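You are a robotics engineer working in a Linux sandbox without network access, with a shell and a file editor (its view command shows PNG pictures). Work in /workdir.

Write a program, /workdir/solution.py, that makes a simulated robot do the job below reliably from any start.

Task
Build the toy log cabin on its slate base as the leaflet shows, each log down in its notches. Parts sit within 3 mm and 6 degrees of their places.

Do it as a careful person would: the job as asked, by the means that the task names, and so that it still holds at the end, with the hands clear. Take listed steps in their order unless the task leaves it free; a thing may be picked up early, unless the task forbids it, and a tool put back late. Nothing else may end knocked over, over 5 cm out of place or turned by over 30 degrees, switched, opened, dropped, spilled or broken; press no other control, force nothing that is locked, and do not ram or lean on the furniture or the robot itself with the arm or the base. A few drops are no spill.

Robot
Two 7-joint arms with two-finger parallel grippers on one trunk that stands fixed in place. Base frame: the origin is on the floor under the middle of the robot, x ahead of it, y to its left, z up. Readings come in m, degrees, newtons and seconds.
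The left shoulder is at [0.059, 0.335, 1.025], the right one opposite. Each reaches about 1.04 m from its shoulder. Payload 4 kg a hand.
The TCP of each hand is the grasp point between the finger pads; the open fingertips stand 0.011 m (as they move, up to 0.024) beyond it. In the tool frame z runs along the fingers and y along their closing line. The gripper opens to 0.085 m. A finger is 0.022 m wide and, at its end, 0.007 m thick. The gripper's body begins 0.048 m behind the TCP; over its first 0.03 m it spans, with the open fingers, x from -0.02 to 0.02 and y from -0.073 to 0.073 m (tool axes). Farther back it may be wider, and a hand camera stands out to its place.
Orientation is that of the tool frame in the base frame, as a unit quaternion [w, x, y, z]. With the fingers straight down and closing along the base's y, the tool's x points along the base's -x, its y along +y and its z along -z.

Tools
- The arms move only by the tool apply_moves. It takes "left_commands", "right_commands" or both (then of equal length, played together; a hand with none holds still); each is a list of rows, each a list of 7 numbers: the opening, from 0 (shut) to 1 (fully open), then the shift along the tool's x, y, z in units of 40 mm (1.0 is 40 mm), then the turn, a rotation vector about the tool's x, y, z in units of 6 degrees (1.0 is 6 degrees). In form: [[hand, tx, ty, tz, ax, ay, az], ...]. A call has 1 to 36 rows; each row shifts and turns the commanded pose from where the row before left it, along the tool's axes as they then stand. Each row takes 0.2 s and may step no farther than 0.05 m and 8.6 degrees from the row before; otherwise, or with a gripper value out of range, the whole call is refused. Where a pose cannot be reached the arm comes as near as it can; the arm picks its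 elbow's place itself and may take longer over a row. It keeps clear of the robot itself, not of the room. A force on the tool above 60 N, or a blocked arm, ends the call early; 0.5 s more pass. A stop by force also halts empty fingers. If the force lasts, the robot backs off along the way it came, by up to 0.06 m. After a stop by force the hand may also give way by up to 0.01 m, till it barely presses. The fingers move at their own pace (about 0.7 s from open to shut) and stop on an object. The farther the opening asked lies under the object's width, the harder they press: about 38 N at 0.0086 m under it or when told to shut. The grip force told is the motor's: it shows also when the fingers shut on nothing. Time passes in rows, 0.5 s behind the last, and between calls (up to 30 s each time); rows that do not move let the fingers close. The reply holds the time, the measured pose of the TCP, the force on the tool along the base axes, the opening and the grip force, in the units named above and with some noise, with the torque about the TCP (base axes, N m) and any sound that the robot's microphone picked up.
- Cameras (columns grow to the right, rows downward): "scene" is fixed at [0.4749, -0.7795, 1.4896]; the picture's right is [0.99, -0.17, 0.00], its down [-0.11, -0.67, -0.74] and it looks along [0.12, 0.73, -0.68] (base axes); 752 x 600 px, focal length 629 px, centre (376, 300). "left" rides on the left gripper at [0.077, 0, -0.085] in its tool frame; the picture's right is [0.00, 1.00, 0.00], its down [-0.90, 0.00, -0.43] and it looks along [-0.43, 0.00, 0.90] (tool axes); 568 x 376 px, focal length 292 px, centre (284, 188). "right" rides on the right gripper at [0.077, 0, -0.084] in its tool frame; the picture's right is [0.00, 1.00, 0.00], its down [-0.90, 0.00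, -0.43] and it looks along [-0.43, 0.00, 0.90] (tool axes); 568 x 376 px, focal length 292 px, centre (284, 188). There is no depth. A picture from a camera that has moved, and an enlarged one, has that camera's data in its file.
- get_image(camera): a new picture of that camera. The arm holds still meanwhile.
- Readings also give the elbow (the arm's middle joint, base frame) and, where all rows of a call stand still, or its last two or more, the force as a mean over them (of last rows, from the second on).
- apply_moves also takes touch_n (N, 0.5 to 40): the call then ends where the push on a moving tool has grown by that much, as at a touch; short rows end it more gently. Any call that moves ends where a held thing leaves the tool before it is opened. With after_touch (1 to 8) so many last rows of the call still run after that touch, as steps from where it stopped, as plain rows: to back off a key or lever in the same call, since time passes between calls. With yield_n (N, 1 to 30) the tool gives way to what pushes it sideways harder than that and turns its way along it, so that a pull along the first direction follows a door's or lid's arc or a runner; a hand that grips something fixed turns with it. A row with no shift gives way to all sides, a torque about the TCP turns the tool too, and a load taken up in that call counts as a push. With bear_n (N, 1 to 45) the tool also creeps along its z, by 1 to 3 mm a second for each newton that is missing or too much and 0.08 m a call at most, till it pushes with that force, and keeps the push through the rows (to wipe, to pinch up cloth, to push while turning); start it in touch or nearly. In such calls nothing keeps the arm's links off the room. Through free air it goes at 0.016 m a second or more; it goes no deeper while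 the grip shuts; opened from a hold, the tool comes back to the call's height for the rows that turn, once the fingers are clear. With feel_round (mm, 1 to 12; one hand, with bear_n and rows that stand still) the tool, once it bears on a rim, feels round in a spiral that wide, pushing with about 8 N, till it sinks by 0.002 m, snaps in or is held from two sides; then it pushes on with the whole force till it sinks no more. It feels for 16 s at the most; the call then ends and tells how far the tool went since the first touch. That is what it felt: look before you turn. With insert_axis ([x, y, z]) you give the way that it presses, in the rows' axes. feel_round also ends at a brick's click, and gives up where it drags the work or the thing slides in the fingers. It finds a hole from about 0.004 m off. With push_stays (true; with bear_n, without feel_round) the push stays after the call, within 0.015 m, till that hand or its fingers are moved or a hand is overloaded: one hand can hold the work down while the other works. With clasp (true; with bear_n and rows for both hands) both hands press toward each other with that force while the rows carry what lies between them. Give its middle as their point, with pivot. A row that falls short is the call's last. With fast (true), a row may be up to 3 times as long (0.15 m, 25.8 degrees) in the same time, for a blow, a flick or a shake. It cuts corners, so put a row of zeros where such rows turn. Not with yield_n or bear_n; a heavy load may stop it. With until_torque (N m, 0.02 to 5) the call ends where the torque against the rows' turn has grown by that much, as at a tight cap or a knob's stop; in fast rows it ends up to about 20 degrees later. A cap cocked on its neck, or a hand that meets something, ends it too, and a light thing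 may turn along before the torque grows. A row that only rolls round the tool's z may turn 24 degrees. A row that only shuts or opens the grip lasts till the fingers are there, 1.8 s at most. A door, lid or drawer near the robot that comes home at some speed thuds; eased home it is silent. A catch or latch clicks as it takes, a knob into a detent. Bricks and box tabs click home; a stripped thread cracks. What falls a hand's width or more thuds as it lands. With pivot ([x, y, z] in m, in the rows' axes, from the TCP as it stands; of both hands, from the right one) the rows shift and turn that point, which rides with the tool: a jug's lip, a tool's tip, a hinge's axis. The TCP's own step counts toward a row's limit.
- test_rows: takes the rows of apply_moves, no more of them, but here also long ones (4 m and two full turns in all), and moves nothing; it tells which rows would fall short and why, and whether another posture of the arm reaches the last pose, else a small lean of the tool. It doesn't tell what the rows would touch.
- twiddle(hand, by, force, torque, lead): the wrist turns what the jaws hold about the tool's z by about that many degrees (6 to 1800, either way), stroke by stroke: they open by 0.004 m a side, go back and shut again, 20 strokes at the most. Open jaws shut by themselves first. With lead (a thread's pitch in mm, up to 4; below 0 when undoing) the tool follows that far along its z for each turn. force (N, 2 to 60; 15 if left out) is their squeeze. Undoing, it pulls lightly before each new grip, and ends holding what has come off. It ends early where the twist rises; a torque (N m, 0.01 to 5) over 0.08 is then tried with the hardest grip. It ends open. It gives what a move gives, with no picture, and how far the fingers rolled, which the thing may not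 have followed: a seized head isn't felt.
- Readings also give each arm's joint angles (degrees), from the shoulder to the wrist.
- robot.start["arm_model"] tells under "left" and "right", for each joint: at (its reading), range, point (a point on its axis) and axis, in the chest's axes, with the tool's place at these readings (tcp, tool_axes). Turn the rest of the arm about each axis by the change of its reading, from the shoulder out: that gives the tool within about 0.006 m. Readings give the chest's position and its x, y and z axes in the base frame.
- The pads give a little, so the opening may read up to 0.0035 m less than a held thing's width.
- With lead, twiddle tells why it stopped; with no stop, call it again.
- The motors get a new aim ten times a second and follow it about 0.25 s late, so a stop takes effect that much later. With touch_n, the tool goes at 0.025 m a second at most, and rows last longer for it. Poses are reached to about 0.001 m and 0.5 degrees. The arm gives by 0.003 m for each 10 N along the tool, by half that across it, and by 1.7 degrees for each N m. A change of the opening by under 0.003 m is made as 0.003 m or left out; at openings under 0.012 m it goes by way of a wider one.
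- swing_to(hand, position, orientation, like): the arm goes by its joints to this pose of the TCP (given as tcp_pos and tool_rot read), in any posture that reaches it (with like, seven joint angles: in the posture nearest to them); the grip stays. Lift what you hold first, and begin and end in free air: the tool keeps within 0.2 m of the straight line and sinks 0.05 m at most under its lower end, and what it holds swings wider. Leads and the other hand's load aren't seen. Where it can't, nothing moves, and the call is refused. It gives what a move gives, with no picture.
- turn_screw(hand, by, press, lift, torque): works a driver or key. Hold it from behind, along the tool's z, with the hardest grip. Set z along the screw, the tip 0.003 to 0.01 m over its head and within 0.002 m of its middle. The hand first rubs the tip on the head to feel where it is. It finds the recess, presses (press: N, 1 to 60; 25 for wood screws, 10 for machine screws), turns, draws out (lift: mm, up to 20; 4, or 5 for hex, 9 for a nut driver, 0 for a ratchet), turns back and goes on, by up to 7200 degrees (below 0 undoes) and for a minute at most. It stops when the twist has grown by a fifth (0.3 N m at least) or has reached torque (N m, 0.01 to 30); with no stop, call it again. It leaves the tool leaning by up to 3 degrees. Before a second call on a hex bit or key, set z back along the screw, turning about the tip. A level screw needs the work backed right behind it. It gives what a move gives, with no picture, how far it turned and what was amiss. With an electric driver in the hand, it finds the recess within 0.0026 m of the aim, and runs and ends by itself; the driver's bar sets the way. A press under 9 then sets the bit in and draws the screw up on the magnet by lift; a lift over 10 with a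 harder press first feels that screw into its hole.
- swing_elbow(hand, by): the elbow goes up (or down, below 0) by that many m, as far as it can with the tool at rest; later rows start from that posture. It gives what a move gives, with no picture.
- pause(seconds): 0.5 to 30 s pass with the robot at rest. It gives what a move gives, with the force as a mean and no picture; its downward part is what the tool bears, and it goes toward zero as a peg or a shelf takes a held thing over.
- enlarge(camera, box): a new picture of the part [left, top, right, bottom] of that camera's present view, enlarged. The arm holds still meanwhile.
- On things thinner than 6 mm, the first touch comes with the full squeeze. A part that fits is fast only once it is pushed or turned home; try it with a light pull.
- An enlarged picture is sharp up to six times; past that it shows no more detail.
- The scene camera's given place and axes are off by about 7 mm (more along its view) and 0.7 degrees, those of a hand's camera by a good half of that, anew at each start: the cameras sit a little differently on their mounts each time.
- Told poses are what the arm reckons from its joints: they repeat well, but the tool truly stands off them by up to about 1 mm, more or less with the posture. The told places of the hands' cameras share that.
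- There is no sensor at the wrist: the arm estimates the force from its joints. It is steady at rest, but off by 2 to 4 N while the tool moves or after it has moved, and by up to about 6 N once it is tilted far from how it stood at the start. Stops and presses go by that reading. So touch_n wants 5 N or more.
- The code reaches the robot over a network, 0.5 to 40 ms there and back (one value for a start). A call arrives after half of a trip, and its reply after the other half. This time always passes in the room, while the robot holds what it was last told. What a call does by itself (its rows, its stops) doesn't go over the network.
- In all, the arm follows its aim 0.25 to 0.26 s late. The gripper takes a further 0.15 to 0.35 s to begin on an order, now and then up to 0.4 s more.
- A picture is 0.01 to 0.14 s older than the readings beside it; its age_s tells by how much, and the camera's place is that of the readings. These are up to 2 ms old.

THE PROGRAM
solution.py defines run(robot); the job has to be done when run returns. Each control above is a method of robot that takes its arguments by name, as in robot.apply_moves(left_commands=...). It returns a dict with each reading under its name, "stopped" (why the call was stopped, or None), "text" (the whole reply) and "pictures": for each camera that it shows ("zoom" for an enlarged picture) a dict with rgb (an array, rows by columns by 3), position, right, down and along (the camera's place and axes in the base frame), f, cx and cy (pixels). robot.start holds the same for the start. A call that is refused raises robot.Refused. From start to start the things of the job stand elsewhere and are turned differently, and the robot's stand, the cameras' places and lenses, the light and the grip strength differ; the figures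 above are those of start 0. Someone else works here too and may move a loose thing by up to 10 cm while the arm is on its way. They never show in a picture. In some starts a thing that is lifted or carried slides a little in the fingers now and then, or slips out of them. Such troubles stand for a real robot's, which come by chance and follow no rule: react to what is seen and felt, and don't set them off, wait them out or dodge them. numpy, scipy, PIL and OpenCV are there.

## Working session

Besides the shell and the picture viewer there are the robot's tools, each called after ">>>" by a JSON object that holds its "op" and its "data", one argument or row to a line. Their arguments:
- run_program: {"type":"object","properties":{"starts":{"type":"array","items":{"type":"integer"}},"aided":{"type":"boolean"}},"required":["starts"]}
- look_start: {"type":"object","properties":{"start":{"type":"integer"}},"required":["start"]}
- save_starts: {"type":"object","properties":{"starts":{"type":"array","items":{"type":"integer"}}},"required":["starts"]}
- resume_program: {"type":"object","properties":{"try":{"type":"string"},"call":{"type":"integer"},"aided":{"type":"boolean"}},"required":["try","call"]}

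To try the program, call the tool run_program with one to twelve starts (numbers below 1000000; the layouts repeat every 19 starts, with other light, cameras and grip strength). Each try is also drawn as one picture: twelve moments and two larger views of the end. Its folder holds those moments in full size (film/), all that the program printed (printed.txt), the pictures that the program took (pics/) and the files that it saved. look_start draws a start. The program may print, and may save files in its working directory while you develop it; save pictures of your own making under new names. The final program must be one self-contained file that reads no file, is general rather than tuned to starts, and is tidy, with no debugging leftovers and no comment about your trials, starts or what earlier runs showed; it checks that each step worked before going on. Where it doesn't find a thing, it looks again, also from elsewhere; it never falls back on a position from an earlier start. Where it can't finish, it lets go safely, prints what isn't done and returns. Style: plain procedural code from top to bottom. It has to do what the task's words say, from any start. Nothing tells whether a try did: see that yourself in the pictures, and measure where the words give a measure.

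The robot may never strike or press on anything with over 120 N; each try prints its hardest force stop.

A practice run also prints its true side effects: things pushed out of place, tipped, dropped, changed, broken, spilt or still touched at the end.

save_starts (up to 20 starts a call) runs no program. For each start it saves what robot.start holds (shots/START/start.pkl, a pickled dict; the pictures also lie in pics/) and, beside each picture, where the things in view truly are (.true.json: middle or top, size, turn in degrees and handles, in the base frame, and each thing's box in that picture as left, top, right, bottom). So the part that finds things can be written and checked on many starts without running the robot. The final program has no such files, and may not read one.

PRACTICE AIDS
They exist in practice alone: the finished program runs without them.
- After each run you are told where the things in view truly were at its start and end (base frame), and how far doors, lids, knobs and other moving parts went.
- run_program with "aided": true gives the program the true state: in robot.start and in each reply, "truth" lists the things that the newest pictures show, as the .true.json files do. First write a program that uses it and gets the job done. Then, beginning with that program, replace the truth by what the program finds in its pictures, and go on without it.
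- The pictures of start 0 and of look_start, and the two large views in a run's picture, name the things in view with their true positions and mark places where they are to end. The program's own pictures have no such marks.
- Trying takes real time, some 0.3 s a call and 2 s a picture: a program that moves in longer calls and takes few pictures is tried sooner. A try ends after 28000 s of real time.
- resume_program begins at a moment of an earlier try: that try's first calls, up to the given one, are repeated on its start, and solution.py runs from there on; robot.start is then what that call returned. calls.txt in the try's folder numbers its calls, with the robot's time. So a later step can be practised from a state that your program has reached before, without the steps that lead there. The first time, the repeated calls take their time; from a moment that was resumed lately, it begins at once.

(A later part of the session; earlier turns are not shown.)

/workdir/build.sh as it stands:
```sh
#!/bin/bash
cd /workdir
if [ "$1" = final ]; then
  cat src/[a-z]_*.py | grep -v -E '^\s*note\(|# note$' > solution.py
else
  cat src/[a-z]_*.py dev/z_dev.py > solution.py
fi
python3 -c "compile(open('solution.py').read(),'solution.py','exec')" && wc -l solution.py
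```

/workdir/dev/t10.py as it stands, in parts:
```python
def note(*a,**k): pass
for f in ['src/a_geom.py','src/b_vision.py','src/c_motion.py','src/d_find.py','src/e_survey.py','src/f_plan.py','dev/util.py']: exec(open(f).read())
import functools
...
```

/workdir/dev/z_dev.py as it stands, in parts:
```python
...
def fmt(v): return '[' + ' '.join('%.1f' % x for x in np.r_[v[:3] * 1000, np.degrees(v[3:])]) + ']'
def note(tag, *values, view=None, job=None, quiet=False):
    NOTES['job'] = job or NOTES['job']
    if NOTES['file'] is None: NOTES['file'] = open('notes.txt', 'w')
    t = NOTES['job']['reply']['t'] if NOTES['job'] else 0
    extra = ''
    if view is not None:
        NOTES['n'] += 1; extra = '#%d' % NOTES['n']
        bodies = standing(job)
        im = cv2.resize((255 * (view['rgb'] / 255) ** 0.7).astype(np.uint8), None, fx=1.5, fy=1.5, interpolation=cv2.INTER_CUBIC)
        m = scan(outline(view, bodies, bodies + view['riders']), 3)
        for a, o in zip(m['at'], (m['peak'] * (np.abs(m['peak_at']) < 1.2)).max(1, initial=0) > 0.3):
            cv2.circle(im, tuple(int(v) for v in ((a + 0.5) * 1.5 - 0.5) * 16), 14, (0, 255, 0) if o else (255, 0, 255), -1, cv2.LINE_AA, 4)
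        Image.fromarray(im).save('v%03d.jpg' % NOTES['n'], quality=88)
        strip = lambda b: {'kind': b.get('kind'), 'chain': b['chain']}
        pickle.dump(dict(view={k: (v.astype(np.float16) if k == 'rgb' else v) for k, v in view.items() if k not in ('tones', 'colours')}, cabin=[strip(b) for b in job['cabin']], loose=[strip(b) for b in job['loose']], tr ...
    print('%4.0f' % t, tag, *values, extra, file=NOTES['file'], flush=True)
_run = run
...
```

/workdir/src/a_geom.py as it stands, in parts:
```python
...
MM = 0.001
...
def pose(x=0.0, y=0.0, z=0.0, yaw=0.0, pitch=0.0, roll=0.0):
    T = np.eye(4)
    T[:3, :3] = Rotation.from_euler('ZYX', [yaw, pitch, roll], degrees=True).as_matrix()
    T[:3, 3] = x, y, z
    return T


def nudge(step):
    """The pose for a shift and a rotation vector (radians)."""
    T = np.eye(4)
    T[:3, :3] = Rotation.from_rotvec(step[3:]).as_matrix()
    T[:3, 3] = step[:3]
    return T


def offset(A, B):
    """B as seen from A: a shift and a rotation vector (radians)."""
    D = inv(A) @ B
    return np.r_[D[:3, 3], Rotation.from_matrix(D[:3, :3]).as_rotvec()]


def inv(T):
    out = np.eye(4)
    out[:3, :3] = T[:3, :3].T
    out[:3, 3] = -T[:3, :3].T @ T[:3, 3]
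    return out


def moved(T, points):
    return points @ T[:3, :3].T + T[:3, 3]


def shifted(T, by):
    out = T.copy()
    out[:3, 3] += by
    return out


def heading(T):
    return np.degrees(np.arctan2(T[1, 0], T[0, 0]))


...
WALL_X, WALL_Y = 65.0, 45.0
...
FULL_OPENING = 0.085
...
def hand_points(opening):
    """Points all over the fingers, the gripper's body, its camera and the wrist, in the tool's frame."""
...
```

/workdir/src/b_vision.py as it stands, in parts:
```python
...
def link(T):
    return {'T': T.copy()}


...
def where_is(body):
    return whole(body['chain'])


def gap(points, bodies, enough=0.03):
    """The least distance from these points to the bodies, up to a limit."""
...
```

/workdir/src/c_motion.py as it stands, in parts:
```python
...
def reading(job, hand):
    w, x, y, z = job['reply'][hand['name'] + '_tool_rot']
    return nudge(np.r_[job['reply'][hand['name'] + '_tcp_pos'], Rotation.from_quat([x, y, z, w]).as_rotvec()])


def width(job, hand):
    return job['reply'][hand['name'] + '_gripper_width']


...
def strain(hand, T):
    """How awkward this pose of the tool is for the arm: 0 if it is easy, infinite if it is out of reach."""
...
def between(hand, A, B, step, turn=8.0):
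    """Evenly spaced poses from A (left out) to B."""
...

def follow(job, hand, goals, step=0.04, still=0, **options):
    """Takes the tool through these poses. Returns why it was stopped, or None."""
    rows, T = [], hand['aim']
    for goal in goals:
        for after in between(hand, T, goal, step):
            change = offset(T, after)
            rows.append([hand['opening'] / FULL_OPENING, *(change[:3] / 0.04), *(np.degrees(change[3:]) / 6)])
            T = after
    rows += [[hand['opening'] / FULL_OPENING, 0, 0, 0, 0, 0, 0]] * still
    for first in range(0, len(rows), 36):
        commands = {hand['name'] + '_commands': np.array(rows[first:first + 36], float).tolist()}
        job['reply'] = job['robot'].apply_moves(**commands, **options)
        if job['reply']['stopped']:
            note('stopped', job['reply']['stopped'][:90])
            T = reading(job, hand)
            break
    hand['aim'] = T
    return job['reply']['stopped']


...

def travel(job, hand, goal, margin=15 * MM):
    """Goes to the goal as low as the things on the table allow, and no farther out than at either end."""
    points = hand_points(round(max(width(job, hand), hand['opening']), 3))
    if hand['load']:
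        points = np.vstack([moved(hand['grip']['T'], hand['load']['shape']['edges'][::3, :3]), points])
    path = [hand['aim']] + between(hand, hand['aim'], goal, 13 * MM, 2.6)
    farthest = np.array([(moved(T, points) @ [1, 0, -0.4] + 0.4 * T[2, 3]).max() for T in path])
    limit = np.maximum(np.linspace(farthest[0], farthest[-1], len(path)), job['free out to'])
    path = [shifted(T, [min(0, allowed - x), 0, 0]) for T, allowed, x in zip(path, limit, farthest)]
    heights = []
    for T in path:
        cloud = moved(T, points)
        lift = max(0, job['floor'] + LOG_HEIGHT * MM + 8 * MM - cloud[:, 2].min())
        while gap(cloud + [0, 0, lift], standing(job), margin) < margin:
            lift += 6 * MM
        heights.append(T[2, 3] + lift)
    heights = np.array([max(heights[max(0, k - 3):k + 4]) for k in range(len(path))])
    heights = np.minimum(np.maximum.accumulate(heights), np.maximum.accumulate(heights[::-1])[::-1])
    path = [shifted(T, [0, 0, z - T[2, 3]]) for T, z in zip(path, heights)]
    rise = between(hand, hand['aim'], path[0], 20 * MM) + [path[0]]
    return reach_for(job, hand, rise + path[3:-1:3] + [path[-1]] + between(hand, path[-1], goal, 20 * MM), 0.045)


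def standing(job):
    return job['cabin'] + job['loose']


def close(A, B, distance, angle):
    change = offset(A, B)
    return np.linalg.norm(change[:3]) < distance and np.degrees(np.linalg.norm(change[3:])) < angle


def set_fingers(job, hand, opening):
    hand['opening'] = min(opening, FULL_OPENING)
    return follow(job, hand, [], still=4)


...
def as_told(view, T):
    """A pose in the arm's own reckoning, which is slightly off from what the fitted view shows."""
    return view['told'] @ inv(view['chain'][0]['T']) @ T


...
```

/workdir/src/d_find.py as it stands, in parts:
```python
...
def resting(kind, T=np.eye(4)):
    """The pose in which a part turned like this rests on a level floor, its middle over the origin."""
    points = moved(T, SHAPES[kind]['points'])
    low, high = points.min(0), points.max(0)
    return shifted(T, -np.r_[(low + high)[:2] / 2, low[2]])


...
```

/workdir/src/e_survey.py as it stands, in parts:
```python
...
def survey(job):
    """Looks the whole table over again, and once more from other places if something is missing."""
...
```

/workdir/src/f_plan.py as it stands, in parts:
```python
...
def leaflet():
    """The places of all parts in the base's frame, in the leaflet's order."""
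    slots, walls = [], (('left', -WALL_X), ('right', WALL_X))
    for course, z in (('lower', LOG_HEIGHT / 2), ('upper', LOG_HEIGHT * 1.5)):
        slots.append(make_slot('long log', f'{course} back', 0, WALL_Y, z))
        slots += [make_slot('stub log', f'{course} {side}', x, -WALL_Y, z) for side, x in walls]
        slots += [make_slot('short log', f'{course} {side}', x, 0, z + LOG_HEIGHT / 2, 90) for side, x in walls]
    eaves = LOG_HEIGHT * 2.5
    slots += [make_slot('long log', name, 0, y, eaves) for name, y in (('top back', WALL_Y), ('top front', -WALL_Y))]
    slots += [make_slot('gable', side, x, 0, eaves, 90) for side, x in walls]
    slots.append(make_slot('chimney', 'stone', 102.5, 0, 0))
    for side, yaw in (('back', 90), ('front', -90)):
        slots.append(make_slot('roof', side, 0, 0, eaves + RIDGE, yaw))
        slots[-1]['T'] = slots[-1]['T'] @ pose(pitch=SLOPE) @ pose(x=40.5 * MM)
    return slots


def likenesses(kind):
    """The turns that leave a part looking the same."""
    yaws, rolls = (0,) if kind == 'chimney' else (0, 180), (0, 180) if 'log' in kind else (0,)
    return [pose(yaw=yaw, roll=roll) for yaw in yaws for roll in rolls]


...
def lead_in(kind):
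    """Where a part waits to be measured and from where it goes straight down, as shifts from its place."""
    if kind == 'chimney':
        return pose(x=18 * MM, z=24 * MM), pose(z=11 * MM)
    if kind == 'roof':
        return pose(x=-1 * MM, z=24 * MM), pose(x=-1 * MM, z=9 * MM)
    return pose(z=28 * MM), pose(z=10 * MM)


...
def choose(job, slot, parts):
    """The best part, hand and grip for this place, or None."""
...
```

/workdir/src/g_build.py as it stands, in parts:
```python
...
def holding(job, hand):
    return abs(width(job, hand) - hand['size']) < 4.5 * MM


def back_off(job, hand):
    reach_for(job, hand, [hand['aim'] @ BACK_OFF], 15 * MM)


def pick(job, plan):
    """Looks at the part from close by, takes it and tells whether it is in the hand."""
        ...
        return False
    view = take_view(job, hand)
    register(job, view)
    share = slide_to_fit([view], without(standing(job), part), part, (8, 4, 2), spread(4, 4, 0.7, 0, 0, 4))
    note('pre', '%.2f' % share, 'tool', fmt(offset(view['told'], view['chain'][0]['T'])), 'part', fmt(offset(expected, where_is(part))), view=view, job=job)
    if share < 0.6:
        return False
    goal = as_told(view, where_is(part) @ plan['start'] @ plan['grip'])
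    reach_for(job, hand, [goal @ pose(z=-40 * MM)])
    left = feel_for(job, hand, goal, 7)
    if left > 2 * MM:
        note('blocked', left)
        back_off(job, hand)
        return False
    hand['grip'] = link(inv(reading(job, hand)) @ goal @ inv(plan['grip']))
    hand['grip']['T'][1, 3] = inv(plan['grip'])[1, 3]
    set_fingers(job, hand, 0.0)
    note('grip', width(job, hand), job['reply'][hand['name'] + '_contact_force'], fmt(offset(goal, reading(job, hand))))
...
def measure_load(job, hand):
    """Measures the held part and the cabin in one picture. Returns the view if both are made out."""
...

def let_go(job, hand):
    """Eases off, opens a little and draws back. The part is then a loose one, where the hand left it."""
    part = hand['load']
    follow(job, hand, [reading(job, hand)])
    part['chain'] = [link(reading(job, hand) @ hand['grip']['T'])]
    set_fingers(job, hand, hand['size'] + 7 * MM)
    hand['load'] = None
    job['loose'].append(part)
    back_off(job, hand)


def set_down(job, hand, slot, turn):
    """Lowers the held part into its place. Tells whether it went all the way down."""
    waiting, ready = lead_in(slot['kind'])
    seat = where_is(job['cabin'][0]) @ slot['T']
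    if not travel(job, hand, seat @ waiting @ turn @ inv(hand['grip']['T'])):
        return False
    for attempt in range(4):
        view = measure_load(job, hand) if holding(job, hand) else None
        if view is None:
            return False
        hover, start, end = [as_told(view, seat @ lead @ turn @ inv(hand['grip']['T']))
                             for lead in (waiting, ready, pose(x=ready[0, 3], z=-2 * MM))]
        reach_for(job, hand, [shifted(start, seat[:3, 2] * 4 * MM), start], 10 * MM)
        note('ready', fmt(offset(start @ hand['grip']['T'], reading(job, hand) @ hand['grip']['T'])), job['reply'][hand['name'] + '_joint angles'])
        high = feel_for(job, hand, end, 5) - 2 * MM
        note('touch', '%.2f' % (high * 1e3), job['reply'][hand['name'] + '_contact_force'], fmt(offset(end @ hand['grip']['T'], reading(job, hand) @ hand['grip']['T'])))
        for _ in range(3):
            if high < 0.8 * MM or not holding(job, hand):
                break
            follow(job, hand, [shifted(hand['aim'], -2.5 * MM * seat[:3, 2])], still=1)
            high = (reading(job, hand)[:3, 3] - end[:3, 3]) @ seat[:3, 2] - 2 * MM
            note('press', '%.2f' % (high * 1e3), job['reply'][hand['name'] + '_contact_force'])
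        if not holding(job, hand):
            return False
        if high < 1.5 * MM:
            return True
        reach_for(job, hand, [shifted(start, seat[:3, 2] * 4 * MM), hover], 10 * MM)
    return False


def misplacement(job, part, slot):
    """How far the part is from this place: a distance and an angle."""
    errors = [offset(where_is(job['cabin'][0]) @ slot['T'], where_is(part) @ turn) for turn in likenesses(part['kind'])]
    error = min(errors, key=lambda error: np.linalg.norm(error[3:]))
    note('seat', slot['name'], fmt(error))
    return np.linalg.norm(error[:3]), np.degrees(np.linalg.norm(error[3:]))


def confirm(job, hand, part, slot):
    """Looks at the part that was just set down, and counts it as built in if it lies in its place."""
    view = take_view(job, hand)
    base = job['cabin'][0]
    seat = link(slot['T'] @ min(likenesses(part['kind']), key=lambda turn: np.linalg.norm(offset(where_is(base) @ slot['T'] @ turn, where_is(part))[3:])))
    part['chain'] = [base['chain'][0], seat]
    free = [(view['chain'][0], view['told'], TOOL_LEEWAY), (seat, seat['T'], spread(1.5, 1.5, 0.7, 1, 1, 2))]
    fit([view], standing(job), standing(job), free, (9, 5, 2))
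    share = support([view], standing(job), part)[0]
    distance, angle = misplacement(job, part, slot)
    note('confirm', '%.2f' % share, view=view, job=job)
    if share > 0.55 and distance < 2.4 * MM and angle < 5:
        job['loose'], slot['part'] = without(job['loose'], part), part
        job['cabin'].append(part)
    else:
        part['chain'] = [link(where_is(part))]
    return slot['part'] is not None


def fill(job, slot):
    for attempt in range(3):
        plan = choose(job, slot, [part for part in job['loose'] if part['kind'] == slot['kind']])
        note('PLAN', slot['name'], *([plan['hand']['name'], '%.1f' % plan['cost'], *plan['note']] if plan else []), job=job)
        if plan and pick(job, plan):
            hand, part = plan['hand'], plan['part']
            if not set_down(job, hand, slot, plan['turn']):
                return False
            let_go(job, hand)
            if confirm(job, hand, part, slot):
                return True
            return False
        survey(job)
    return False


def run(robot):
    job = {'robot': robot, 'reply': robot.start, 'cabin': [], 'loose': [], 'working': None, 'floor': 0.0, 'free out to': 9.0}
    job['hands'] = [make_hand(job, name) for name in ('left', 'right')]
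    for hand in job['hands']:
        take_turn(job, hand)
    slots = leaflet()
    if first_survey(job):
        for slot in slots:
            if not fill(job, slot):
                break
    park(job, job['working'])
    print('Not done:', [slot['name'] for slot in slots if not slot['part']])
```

View /workdir/dev/m.png

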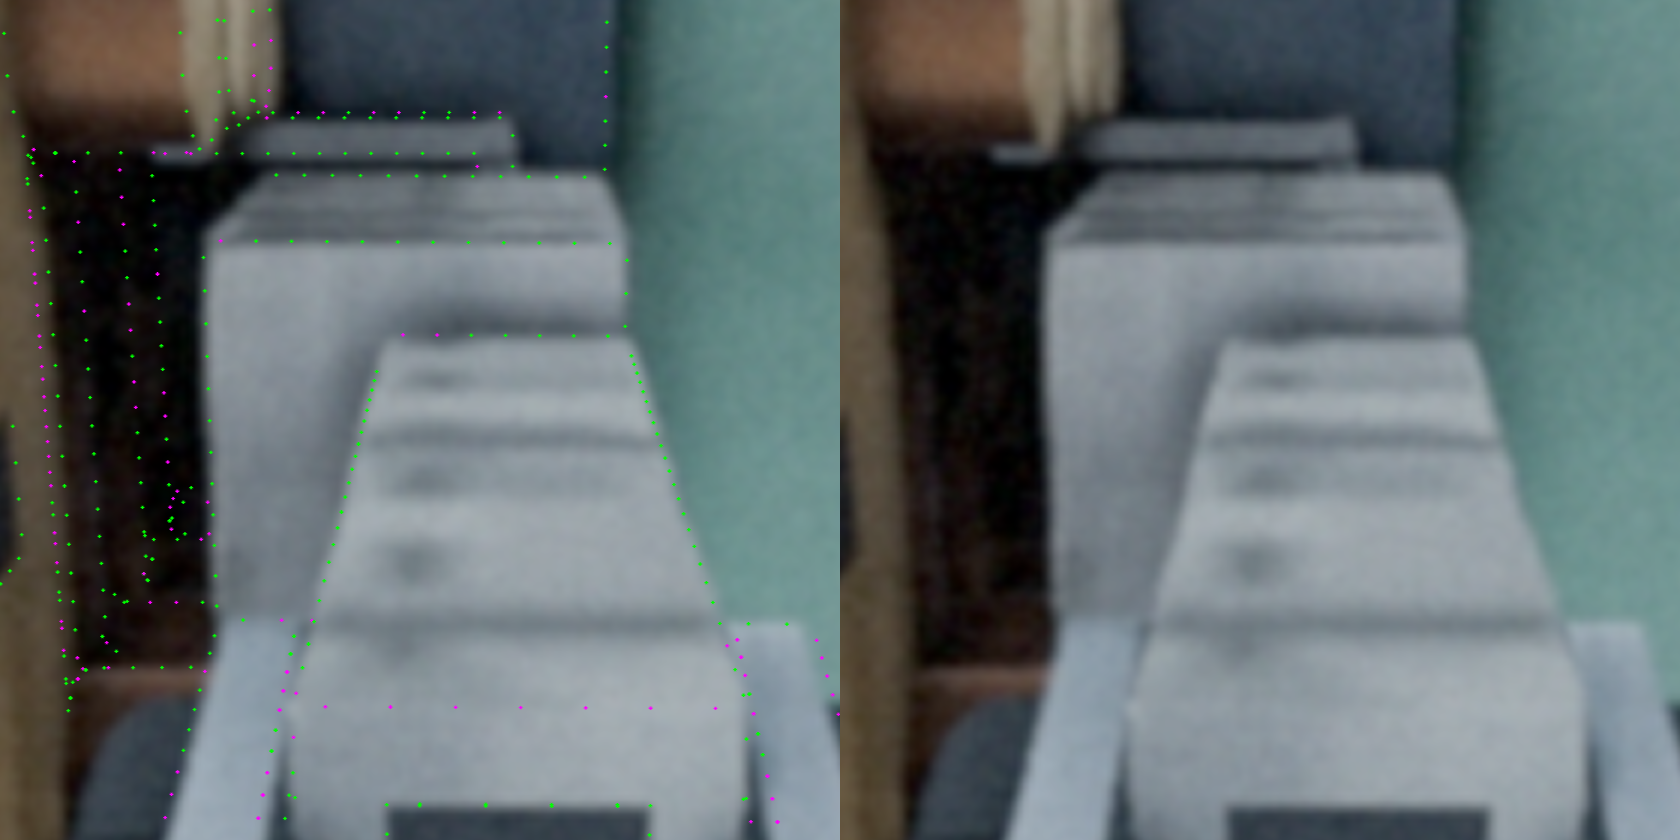

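```bash
cd /workdir && python3 - <<'EOF'
s=open('src/c_motion.py').read()
a=s.index('def follow(');b=s.index('def travel(')
s=s[:a]+'''def nearest_along(path, T):
    """The pose on this path that is nearest to T."""
    weights, options = np.array([1, 1, 1, 0.1, 0.1, 0.1]), [(np.inf, T)]
    for A, B in zip(path, path[1:]):
        row, there = offset(A, B) * weights, offset(A, T) * weights
        share = np.clip(row @ there / max(row @ row, 1e-12), 0, 1)
        options.append((np.linalg.norm(there - share * row), A @ nudge(share * offset(A, B))))
    return min(options, key=lambda option: option[0])[1]


def follow(job, hand, goals, step=0.04, still=0, **options):
    """Takes the tool through these poses. Returns why it was stopped, or None.

    Rows count from the commanded pose, which is kept as the hand's aim."""
    path = [hand['aim']]
    for goal in goals:
        path += between(hand, path[-1], goal, step)
    path += path[-1:] * still
    for first in range(0, len(path) - 1, 36):
        stretch = path[first:first + 37]
        changes = np.array([offset(A, B) for A, B in zip(stretch, stretch[1:])])
        rows = np.c_[np.full(len(changes), hand['opening'] / FULL_OPENING), changes[:, :3] / 0.04, np.degrees(changes[:, 3:]) / 6]
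        job['reply'] = job['robot'].apply_moves(**{hand['name'] + '_commands': rows.tolist()}, **options)
        hand['aim'] = stretch[-1]
        if job['reply']['stopped']:
            note('stopped', job['reply']['stopped'], quiet='as was asked' in job['reply']['stopped'])
            hand['aim'] = nearest_along(stretch, reading(job, hand))
            break
    return job['reply']['stopped']


def reach_for(job, hand, goals, step=0.04, within=3 * MM):
    """A move through free air that ends at rest, and is made good if it ends off the goal."""
    for _ in range(3):
        if follow(job, hand, goals, step, still=2):
            return False
        now, goal = reading(job, hand), goals[-1]
        miss = now[:3, 3] - goal[:3, 3]
        if close(goal, now, within, 1.2):
            hand['aim'] = shifted(goal, miss / 2)
            return True
        note('short', fmt(offset(goal, now)), job['reply'][hand['name'] + '_joint angles'], quiet=close(goal, now, 3 * MM, 1.2))
        hand['aim'], goals = shifted(goal, miss * 0.8) if close(goal, now, 9, 1.2) else now, [goal]
    return close(goal, now, 3 * MM, 1.2)


def feel_for(job, hand, goal, force):
    """A slow, straight move that ends at a touch. Tells how much of the way is left."""
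    way = goal[:3, 3] - hand['aim'][:3, 3]
    follow(job, hand, [goal], 5 * MM, touch_n=force)
    return (goal[:3, 3] - reading(job, hand)[:3, 3]) @ way / np.linalg.norm(way)


'''+s[b:]
open('src/c_motion.py','w').write(s)

s=open('src/f_plan.py').read()
s=s.replace("102.5, 0, 0","102.6, 0, 0")
s=s.replace('''def likenesses(kind):''','''CROSSINGS = {'long log': [(-WALL_X, 0), (WALL_X, 0)], 'short log': [(-WALL_Y, 0), (WALL_Y, 0)], 'stub log': [(0, 0)],
             'gable': [(-WALL_Y, 0), (WALL_Y, 0)], 'roof': [(30, -WALL_X), (30, WALL_X)], 'chimney': [(0, 0)]}


def bed(job, slot):
    """The place in the base's frame as the parts under it truly lie, for they have some play."""
    points = moved(slot['T'], np.array([(x, y, 0) for x, y in CROSSINGS[slot['kind']]]) * MM)
    shifts = np.zeros(points.shape)
    for part, (k, point) in itertools.product(job['cabin'][1:], enumerate(points)):
        local = moved(inv(part['place']), point)
        if (np.abs(local) < part['shape']['points'].max(0))[:2].all():
            shifts[k, :2] = (moved(part['chain'][1]['T'], local) - point)[:2]
    span, middle = points[-1] - points[0], points.mean(0)
    yaw = np.degrees(np.cross(span, shifts[-1] - shifts[0])[2] / max(span @ span, 1e-9))
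    return pose(*(middle + shifts.mean(0)), yaw) @ pose(*-middle) @ slot['T']


def likenesses(kind):''')
s=s.replace('''    """Where a part waits to be measured and from where it goes straight down, as shifts from its place."""
    if kind == 'chimney':
        return pose(x=18 * MM, z=24 * MM), pose(z=11 * MM)
    if kind == 'roof':
        return pose(x=-1 * MM, z=24 * MM), pose(x=-1 * MM, z=9 * MM)
    return pose(z=28 * MM), pose(z=10 * MM)
''','''    """Where a part waits to be measured and where it comes down, as shifts from its place."""
    if kind == 'chimney':
        return pose(x=18 * MM, z=24 * MM), pose(x=-0.4 * MM)
    if kind == 'roof':
        return pose(z=24 * MM), pose(x=-1.2 * MM)
    return pose(z=28 * MM), pose()
''')
open('src/f_plan.py','w').write(s)

s=open('src/g_build.py').read()
a=s.index('def let_go(');b=s.index('def misplacement(')
s=s[:a]+'''def let_go(job, hand):
    """Eases off, opens a little and draws back. The part is then a loose one, where the hand left it."""
    part = hand['load']
    follow(job, hand, [shifted(hand['aim'], (reading(job, hand) - hand['aim'])[:3, 3] * 0.8)])
    part['chain'] = [link(reading(job, hand) @ hand['grip']['T'])]
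    set_fingers(job, hand, hand['size'] + 7 * MM)
    hand['load'] = None
    job['loose'].append(part)
    back_off(job, hand)


def lay_aside(job, hand):
    """Sets the held part down on the nearest free spot of the table."""
    part, grip = hand['load'], hand['grip']['T']
    now = hand['aim'] @ grip
    upright = max(likenesses(part['kind']), key=lambda turn: (now @ turn)[2, 2] + turn[0, 0] / 10)
    cloud = np.vstack([moved(grip, part['shape']['edges'][::3, :3]), hand_points(hand['size'] + 20 * MM)])
    spots = [pose(x, hand['side'] * y, job['floor'], heading(now @ upright) + yaw) @ resting(part['kind']) @ upright @ inv(grip)
             for x in np.arange(0.6, 0.8, 0.03) for y in np.arange(0.0, 0.5, 0.03) for yaw in (0, -45, 45, -90, 90)]
    for spot in sorted(spots, key=lambda spot: strain(hand, spot) + 10 * np.linalg.norm((spot - hand['aim'])[:3, 3])):
        if gap(moved(spot, cloud), standing(job), 25 * MM) >= 25 * MM:
            if travel(job, hand, shifted(spot, [0, 0, 25 * MM])):
                feel_for(job, hand, shifted(spot, [0, 0, -10 * MM]), 5)
            break
    let_go(job, hand)


def lies_off(job, hand, goal, turn):
    """Where the held part is now, seen from where it is to be."""
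    return (inv(goal) @ reading(job, hand) @ hand['grip']['T'] @ turn)[:3, 3]


def slide_to(job, hand, goal, turn, x=0.0, y=0.0, down=0.0):
    """Shifts the held part sideways to this spot in the goal's frame, and presses it further. Tells how high it stands."""
    at = lies_off(job, hand, goal, turn)
    follow(job, hand, [shifted(hand['aim'], goal[:3, :3] @ [x - at[0], y - at[1], -down])], 0.7 * MM, still=1)
    return lies_off(job, hand, goal, turn)[2]


def work_in(job, hand, goal, turn):
    """Lowers the part by touch. If it lands on a rim, it is slid to and fro under a light push till it drops in."""
    tool = goal @ turn @ inv(hand['grip']['T'])
    up = goal[:3, 2]
    reach_for(job, hand, [shifted(tool, up * 15 * MM), shifted(tool, up * 10 * MM)], 10 * MM, 0.6 * MM)
    note('ready', np.round(lies_off(job, hand, goal, turn) * 1e3, 1), job['reply'][hand['name'] + '_joint angles'])
    feel_for(job, hand, shifted(hand['aim'], -up * 12 * MM), 5)
    x, y, high = lies_off(job, hand, goal, turn)
    note('touch', np.round(lies_off(job, hand, goal, turn) * 1e3, 1), job['reply'][hand['name'] + '_contact_force'])
    if high > 1.2 * MM:
        high = slide_to(job, hand, goal, turn, x, y, 3 * MM)
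    sweep = [0.0, -1.0, -2.0, -0.8, 0.4, 1.3, 2.2]
    spots = [(x, 0) for x in sweep[:3] + [-3.0]] if hand['load']['kind'] == 'roof' else [(0, y) for y in sweep] + [(x, 0) for x in sweep]
    rim = high
    for x, y in np.array(spots) * MM:
        if high < max(3.5 * MM, rim - 1 * MM) or not holding(job, hand):
            break
        high = slide_to(job, hand, goal, turn, x, y)
        note('slide', np.round(lies_off(job, hand, goal, turn) * 1e3, 1), job['reply'][hand['name'] + '_contact_force'])
    for _ in range(4):
        if high < 1.2 * MM or high > max(3.5 * MM, rim - 1 * MM) or not holding(job, hand):
            break
        high = slide_to(job, hand, goal, turn, *lies_off(job, hand, goal, turn)[:2], 3 * MM)
        note('press', np.round(lies_off(job, hand, goal, turn) * 1e3, 1), job['reply'][hand['name'] + '_contact_force'])
    return holding(job, hand) and high < 1.8 * MM


def set_down(job, hand, slot, turn):
    """Lowers the held part into its place. Tells whether it went all the way down."""
    waiting, entry = lead_in(slot['kind'])
    base = where_is(job['cabin'][0])
    seat = base @ bed(job, slot)
    if not travel(job, hand, seat @ waiting @ turn @ inv(hand['grip']['T'])):
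        return False
    for yaw in (0, 0.5, -0.5):
        view = measure_load(job, hand) if holding(job, hand) else None
        if view is None:
            return False
        if work_in(job, hand, as_told(view, seat @ entry @ pose(yaw=yaw)), turn):
            middle = as_told(view, seat if slot['kind'] == 'roof' else base @ slot['T'])
            if np.linalg.norm(lies_off(job, hand, middle, turn)[:2]) > 0.6 * MM:
                slide_to(job, hand, middle, turn)
                note('centre', np.round(lies_off(job, hand, middle, turn) * 1e3, 1), job['reply'][hand['name'] + '_contact_force'])
            return True
        hover = as_told(view, seat @ waiting @ turn @ inv(hand['grip']['T']))
        reach_for(job, hand, [shifted(hand['aim'], seat[:3, 2] * 16 * MM), hover], 10 * MM)
    return False


'''+s[b:]
s=s.replace("""    part['chain'] = [base['chain'][0], seat]
""","""    part['chain'], part['place'] = [base['chain'][0], seat], seat['T']
""")
a=s.index('def fill(');b=s.index('def run(')
s=s[:a]+'''def fill(job, slot):
    for attempt in range(4):
        plan = choose(job, slot, [part for part in job['loose'] if part['kind'] == slot['kind']])
        note('PLAN', slot['name'], *([plan['hand']['name'], '%.1f' % plan['cost'], *plan['note']] if plan else []), job=job)
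        if plan and pick(job, plan):
            hand, part = plan['hand'], plan['part']
            if set_down(job, hand, slot, plan['turn']):
                let_go(job, hand)
                if confirm(job, hand, part, slot):
                    return True
            elif holding(job, hand):
                lay_aside(job, hand)
            else:
                note('LOST', width(job, hand), fmt(offset(where_is(job['cabin'][0]), reading(job, hand))))
                hand['load'] = None
        survey(job)
    return False


'''+s[b:]
s=s.replace("reach_for(job, hand, [goal @ pose(z=-40 * MM)])\n    left = feel_for(job, hand, goal, 7)","reach_for(job, hand, [goal @ pose(z=-40 * MM)], within=1.2 * MM)\n    left = feel_for(job, hand, goal, 7)")
open('src/g_build.py','w').write(s)
s=open('dev/z_dev.py').read()
s=s.replace("    print('%4.0f' % t, tag,","    print('%4.0f' % t, ('~' if quiet else '') + tag,")
open('dev/z_dev.py','w').write(s)
EOF
./build.sh
```

```text
1245 solution.py
```

>>> {"op": "run_program", "data": {
  "starts": [0,1,2,3],
  "aided": true
}}

```text
start 0: the program ran to its end; ended at 693 s after 374 calls; force stops 0; side effects: none; picture: runs/012_start0/film.png
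truly, at the start (base frame, m): slate base middle [0.71, 0.047, 0.754], turned -100.0 degrees; long log middle [0.753, 0.459, 0.752], turned 21.0 degrees; stub log middle [0.558, 0.169, 0.752], turned -99.0 degrees; stub log middle [0.553, 0.07, 0.752], turned -111.0 degrees; short log middle [0.552, 0.309, 0.752], turned -94.0 degrees; short log middle [0.611, 0.337, 0.752], turned -85.0 degrees; long log middle [0.745, 0.377, 0.752], turned -1.0 degrees; stub log middle [0.56, -0.013, 0.752], turned -95.0 degrees; stub log middle [0.537, -0.129, 0.752], turned -80.0 degrees; short log middle [0.543, -0.257, 0.752], turned -100.0 degrees; short log middle [0.612, -0.251, 0.752], turned -91.0 degrees; long log middle [0.77, 0.277, 0.752], turned 4.0 degrees; long log middle [0.765, 0.224, 0.752], turned -1.0 degrees; gable middle [0.741, -0.161, 0.768], turned 5.0 degrees; gable middle [0.789, -0.211, 0.768], turned -1.0 degrees; chimney middle [0.601, -0.396, 0.811], turned -11.0 degrees
truly, at the end (base frame, m): slate base middle [0.71, 0.047, 0.754], turned -100.0 degrees; long log middle [0.669, 0.071, 0.816], turned 80.0 degrees; stub log middle [0.681, 0.134, 0.792], turned -100.0 degrees; stub log middle [0.68, 0.134, 0.768], turned -100.0 degrees; short log middle [0.725, 0.126, 0.804], turned -10.0 degrees; short log middle [0.725, 0.126, 0.78], turned -11.0 degrees; long log middle [0.757, 0.054, 0.816], turned -100.0 degrees; stub log middle [0.657, 0.006, 0.768], turned -100.0 degrees; stub log middle [0.658, 0.006, 0.792], turned -100.0 degrees; short log middle [0.702, -0.002, 0.804], turned 169.0 degrees; short log middle [0.702, -0.002, 0.78], turned -11.0 degrees; long log middle [0.758, 0.054, 0.792], turned -100.0 degrees; long log middle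 [0.757, 0.054, 0.768], turned -100.0 degrees; gable middle [0.725, 0.127, 0.844], turned -10.0 degrees; gable middle [0.703, -0.002, 0.844], turned -10.0 degrees; chimney middle [0.693, -0.038, 0.827], turned -100.0 degrees
Not done: []

start 1: the program ran to its end; ended at 1488 s after 860 calls; force stops 0; side effects: none; picture: runs/012_start1/film.png
truly, at the start (base frame, m): slate base middle [0.718, 0.01, 0.754], turned -99.0 degrees; long log middle [0.775, 0.437, 0.752], turned -19.0 degrees; stub log middle [0.554, 0.183, 0.752], turned -94.0 degrees; stub log middle [0.561, 0.077, 0.752], turned -110.0 degrees; short log middle [0.541, 0.363, 0.752], turned -95.0 degrees; short log middle [0.607, 0.339, 0.752], turned -87.0 degrees; long log middle [0.838, 0.351, 0.752], turned -1.0 degrees; stub log middle [0.54, -0.02, 0.752], turned -86.0 degrees; stub log middle [0.529, -0.151, 0.752], turned -97.0 degrees; short log middle [0.536, -0.307, 0.752], turned -89.0 degrees; short log middle [0.599, -0.246, 0.752], turned -90.0 degrees; long log middle [0.75, 0.298, 0.752], turned -5.0 degrees; long log middle [0.754, 0.246, 0.752], turned 0.0 degrees; gable middle [0.737, -0.171, 0.768], turned -5.0 degrees; gable middle [0.727, -0.232, 0.768], turned 0.0 degrees; chimney middle [0.612, -0.394, 0.811], turned -17.0 degrees
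truly, at the end (base frame, m): slate base middle [0.718, 0.01, 0.754], turned -99.0 degrees; long log middle [0.673, 0.03, 0.816], turned -99.0 degrees; stub log middle [0.684, 0.095, 0.792], turned -99.0 degrees; stub log middle [0.685, 0.095, 0.768], turned -99.0 degrees; short log middle [0.728, 0.087, 0.804], turned -9.0 degrees; short log middle [0.729, 0.088, 0.78], turned -9.0 degrees; long log middle [0.761, 0.016, 0.816], turned -99.0 degrees; stub log middle [0.665, -0.033, 0.768], turned -99.0 degrees; short log middle [0.708, -0.041, 0.804], turned -9.0 degrees; short log middle [0.709, -0.04, 0.78], turned -9.0 degrees; long log middle [0.763, 0.017, 0.792], turned -99.0 degrees; long log middle [0.764, 0.017, 0.768], turned -99.0 degrees; gable middle [0.725, 0.087, 0.844], turned -9.0 degrees; gable middle [0.705, -0.042, 0.844], turned -9.0 degrees; chimney middle [0.705, -0.077, 0.827], turned -99.0 degrees; roof panel middle [0.661, -0.179, 0.748], turned -9.0 degrees
Not done: ['back roof', 'front roof']

start 2: the program ran to its end; ended at 1204 s after 705 calls; force stops 0; side effects: none; picture: runs/012_start2/film.png
truly, at the start (base frame, m): slate base middle [0.709, 0.046, 0.754], turned -96.0 degrees; long log middle [0.812, 0.434, 0.752], turned 0.0 degrees; stub log middle [0.539, 0.178, 0.752], turned -83.0 degrees; stub log middle [0.533, 0.081, 0.752], turned -94.0 degrees; short log middle [0.557, 0.318, 0.752], turned -88.0 degrees; short log middle [0.61, 0.308, 0.752], turned -93.0 degrees; long log middle [0.79, 0.353, 0.752], turned 12.0 degrees; stub log middle [0.552, -0.001, 0.752], turned -81.0 degrees; stub log middle [0.545, -0.093, 0.752], turned -82.0 degrees; short log middle [0.529, -0.254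, 0.752], turned -86.0 degrees; short log middle [0.614, -0.253, 0.752], turned -96.0 degrees; long log middle [0.756, 0.276, 0.752], turned 4.0 degrees; long log middle [0.759, 0.22, 0.752], turned -1.0 degrees; gable middle [0.791, -0.13, 0.768], turned -6.0 degrees; gable middle [0.769, -0.227, 0.768], turned 3.0 degrees; chimney middle [0.564, -0.446, 0.811], turned 9.0 degrees
truly, at the end (base frame, m): slate base middle [0.709, 0.046, 0.754], turned -96.0 degrees; long log middle [0.663, 0.066, 0.816], turned 84.0 degrees; stub log middle [0.672, 0.131, 0.768], turned -96.0 degrees; stub log middle [0.671, 0.131, 0.792], turned -96.0 degrees; short log middle [0.715, 0.126, 0.804], turned -6.0 degrees; short log middle [0.716, 0.126, 0.78], turned -6.0 degrees; long log middle [0.752, 0.056, 0.816], turned -96.0 degrees; short log middle [0.703, -0.003, 0.78], turned 174.0 degrees; long log middle [0.754, 0.057, 0.792], turned -96.0 degrees; long log middle [0.755, 0.057, 0.768], turned -96.0 degrees; gable middle [0.713, 0.126, 0.844], turned -6.0 degrees; chimney middle [0.7, -0.041, 0.827], turned -96.0 degrees; roof panel middle [0.746, 0.059, 0.861], turned -96.0 degrees
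Not done: ['back roof', 'front roof']

start 3: the program ran to its end; ended at 593 s after 323 calls; force stops 0; side effects: none; picture: runs/012_start3/film.png
truly, at the start (base frame, m): slate base middle [0.704, 0.043, 0.754], turned -84.0 degrees; long log middle [0.746, 0.441, 0.752], turned 11.0 degrees; stub log middle [0.592, 0.239, 0.752], turned -109.0 degrees; stub log middle [0.548, 0.066, 0.752], turned -84.0 degrees; short log middle [0.522, 0.322, 0.752], turned -92.0 degrees; short log middle [0.595, 0.375, 0.752], turned -89.0 degrees; long log middle [0.827, 0.351, 0.752], turned -4.0 degrees; stub log middle [0.534, -0.018, 0.752], turned -96.0 degrees; stub log middle [0.552, -0.104, 0.752], turned -86.0 degrees; short log middle [0.555, -0.308, 0.752], turned -79.0 degrees; short log middle [0.626, -0.259, 0.752], turned -86.0 degrees; long log middle [0.783, 0.282, 0.752], turned -3.0 degrees; long log middle [0.743, 0.217, 0.752], turned 0.0 degrees; gable middle [0.8, -0.145, 0.768], turned -2.0 degrees; gable middle [0.814, -0.212, 0.768], turned -13.0 degrees; chimney middle [0.606, -0.454, 0.811], turned 31.0 degrees
truly, at the end (base frame, m): slate base middle [0.704, 0.043, 0.754], turned -84.0 degrees; long log middle [0.658, 0.054, 0.816], turned -84.0 degrees; stub log middle [0.65, 0.118, 0.768], turned -84.0 degrees; stub log middle [0.65, 0.119, 0.792], turned -84.0 degrees; short log middle [0.695, 0.124, 0.78], turned -174.0 degrees; short log middle [0.695, 0.124, 0.804], turned -174.0 degrees; long log middle [0.747, 0.064, 0.816], turned -84.0 degrees; stub log middle [0.664, -0.01, 0.792], turned -84.0 degrees; stub log middle [0.664, -0.011, 0.768], turned -84.0 degrees; short log middle [0.71, -0.005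, 0.804], turned 7.0 degrees; short log middle [0.709, -0.005, 0.78], turned -173.0 degrees; long log middle [0.747, 0.065, 0.792], turned -84.0 degrees; long log middle [0.747, 0.064, 0.768], turned -84.0 degrees; gable middle [0.696, 0.124, 0.844], turned 6.0 degrees; gable middle [0.709, -0.006, 0.844], turned 6.0 degrees; chimney middle [0.713, -0.043, 0.827], turned -83.0 degrees
Not done: []
```

```bash
cd /workdir && ls runs | tail -20 && ls -la runs/012_start0 | head -30 && wc -l src/*.py && for s in 0 1 2 3; do stat -c '%y' runs/012_start$s; done
```

```text
003_start0
004_start0
005_start0
006_start0
007_start0
008_start1
009_start0
009_start2
009_start3
009_start4
009_start5
009_start6
009_start7
009_start8
010_start8
011_start0
012_start0
012_start1
012_start2
012_start3
total 78860
drwxr-xr-x  4 agent agent    4096 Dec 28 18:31 .
drwxr-xr-x 23 agent agent    4096 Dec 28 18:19 ..
-rw-r--r--  1 agent agent    8643 Jan  1  1970 calls.txt
drwxr-xr-x  2 agent agent    4096 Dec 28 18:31 film
-rw-r--r--  1 agent agent 1380376 Jan  1  1970 film.png
-rw-r--r--  1 agent agent   16151 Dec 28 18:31 notes.txt
drwxr-xr-x  2 agent agent   12288 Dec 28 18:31 pics
-rw-r--r--  1 agent agent      13 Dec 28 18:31 printed.txt
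-rw-r--r--  1 agent agent   59311 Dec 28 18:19 solution.py
-rw-r--r--  1 agent agent   80232 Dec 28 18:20 v001.jpg
-rw-r--r--  1 agent agent 1339861 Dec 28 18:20 v001.pkl
-rw-r--r--  1 agent agent   74542 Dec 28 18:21 v002.jpg
-rw-r--r--  1 agent agent 1438034 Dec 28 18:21 v002.pkl
-rw-r--r--  1 agent agent   77473 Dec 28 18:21 v003.jpg
-rw-r--r--  1 agent agent 1339864 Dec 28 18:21 v003.pkl
-rw-r--r--  1 agent agent   75801 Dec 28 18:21 v004.jpg
-rw-r--r--  1 agent agent 1339865 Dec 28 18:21 v004.pkl
-rw-r--r--  1 agent agent   72947 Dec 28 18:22 v005.jpg
-rw-r--r--  1 agent agent 1339865 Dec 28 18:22 v005.pkl
-rw-r--r--  1 agent agent   76080 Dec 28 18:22 v006.jpg
-rw-r--r--  1 agent agent 1378229 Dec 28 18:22 v006.pkl
-rw-r--r--  1 agent agent   80366 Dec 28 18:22 v007.jpg
-rw-r--r--  1 agent agent 1339868 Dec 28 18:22 v007.pkl
-rw-r--r--  1 agent agent   68938 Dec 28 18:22 v008.jpg
-rw-r--r--  1 agent agent 1339868 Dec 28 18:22 v008.pkl
-rw-r--r--  1 agent agent   77745 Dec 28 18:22 v009.jpg
-rw-r--r--  1 agent agent 1378235 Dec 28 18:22 v009.pkl
-rw-r--r--  1 agent agent   78412 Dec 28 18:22 v010.jpg
-rw-r--r--  1 agent agent 1339871 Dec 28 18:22 v010.pkl
  200 src/a_geom.py
  204 src/b_vision.py
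  182 src/c_motion.py
  159 src/d_find.py
  111 src/e_survey.py
  123 src/f_plan.py
  228 src/g_build.py
 1207 total
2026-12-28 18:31:53.851259728 +0000
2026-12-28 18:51:42.355309857 +0000
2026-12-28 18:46:04.655295614 +0000
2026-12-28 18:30:43.199256748 +0000
```

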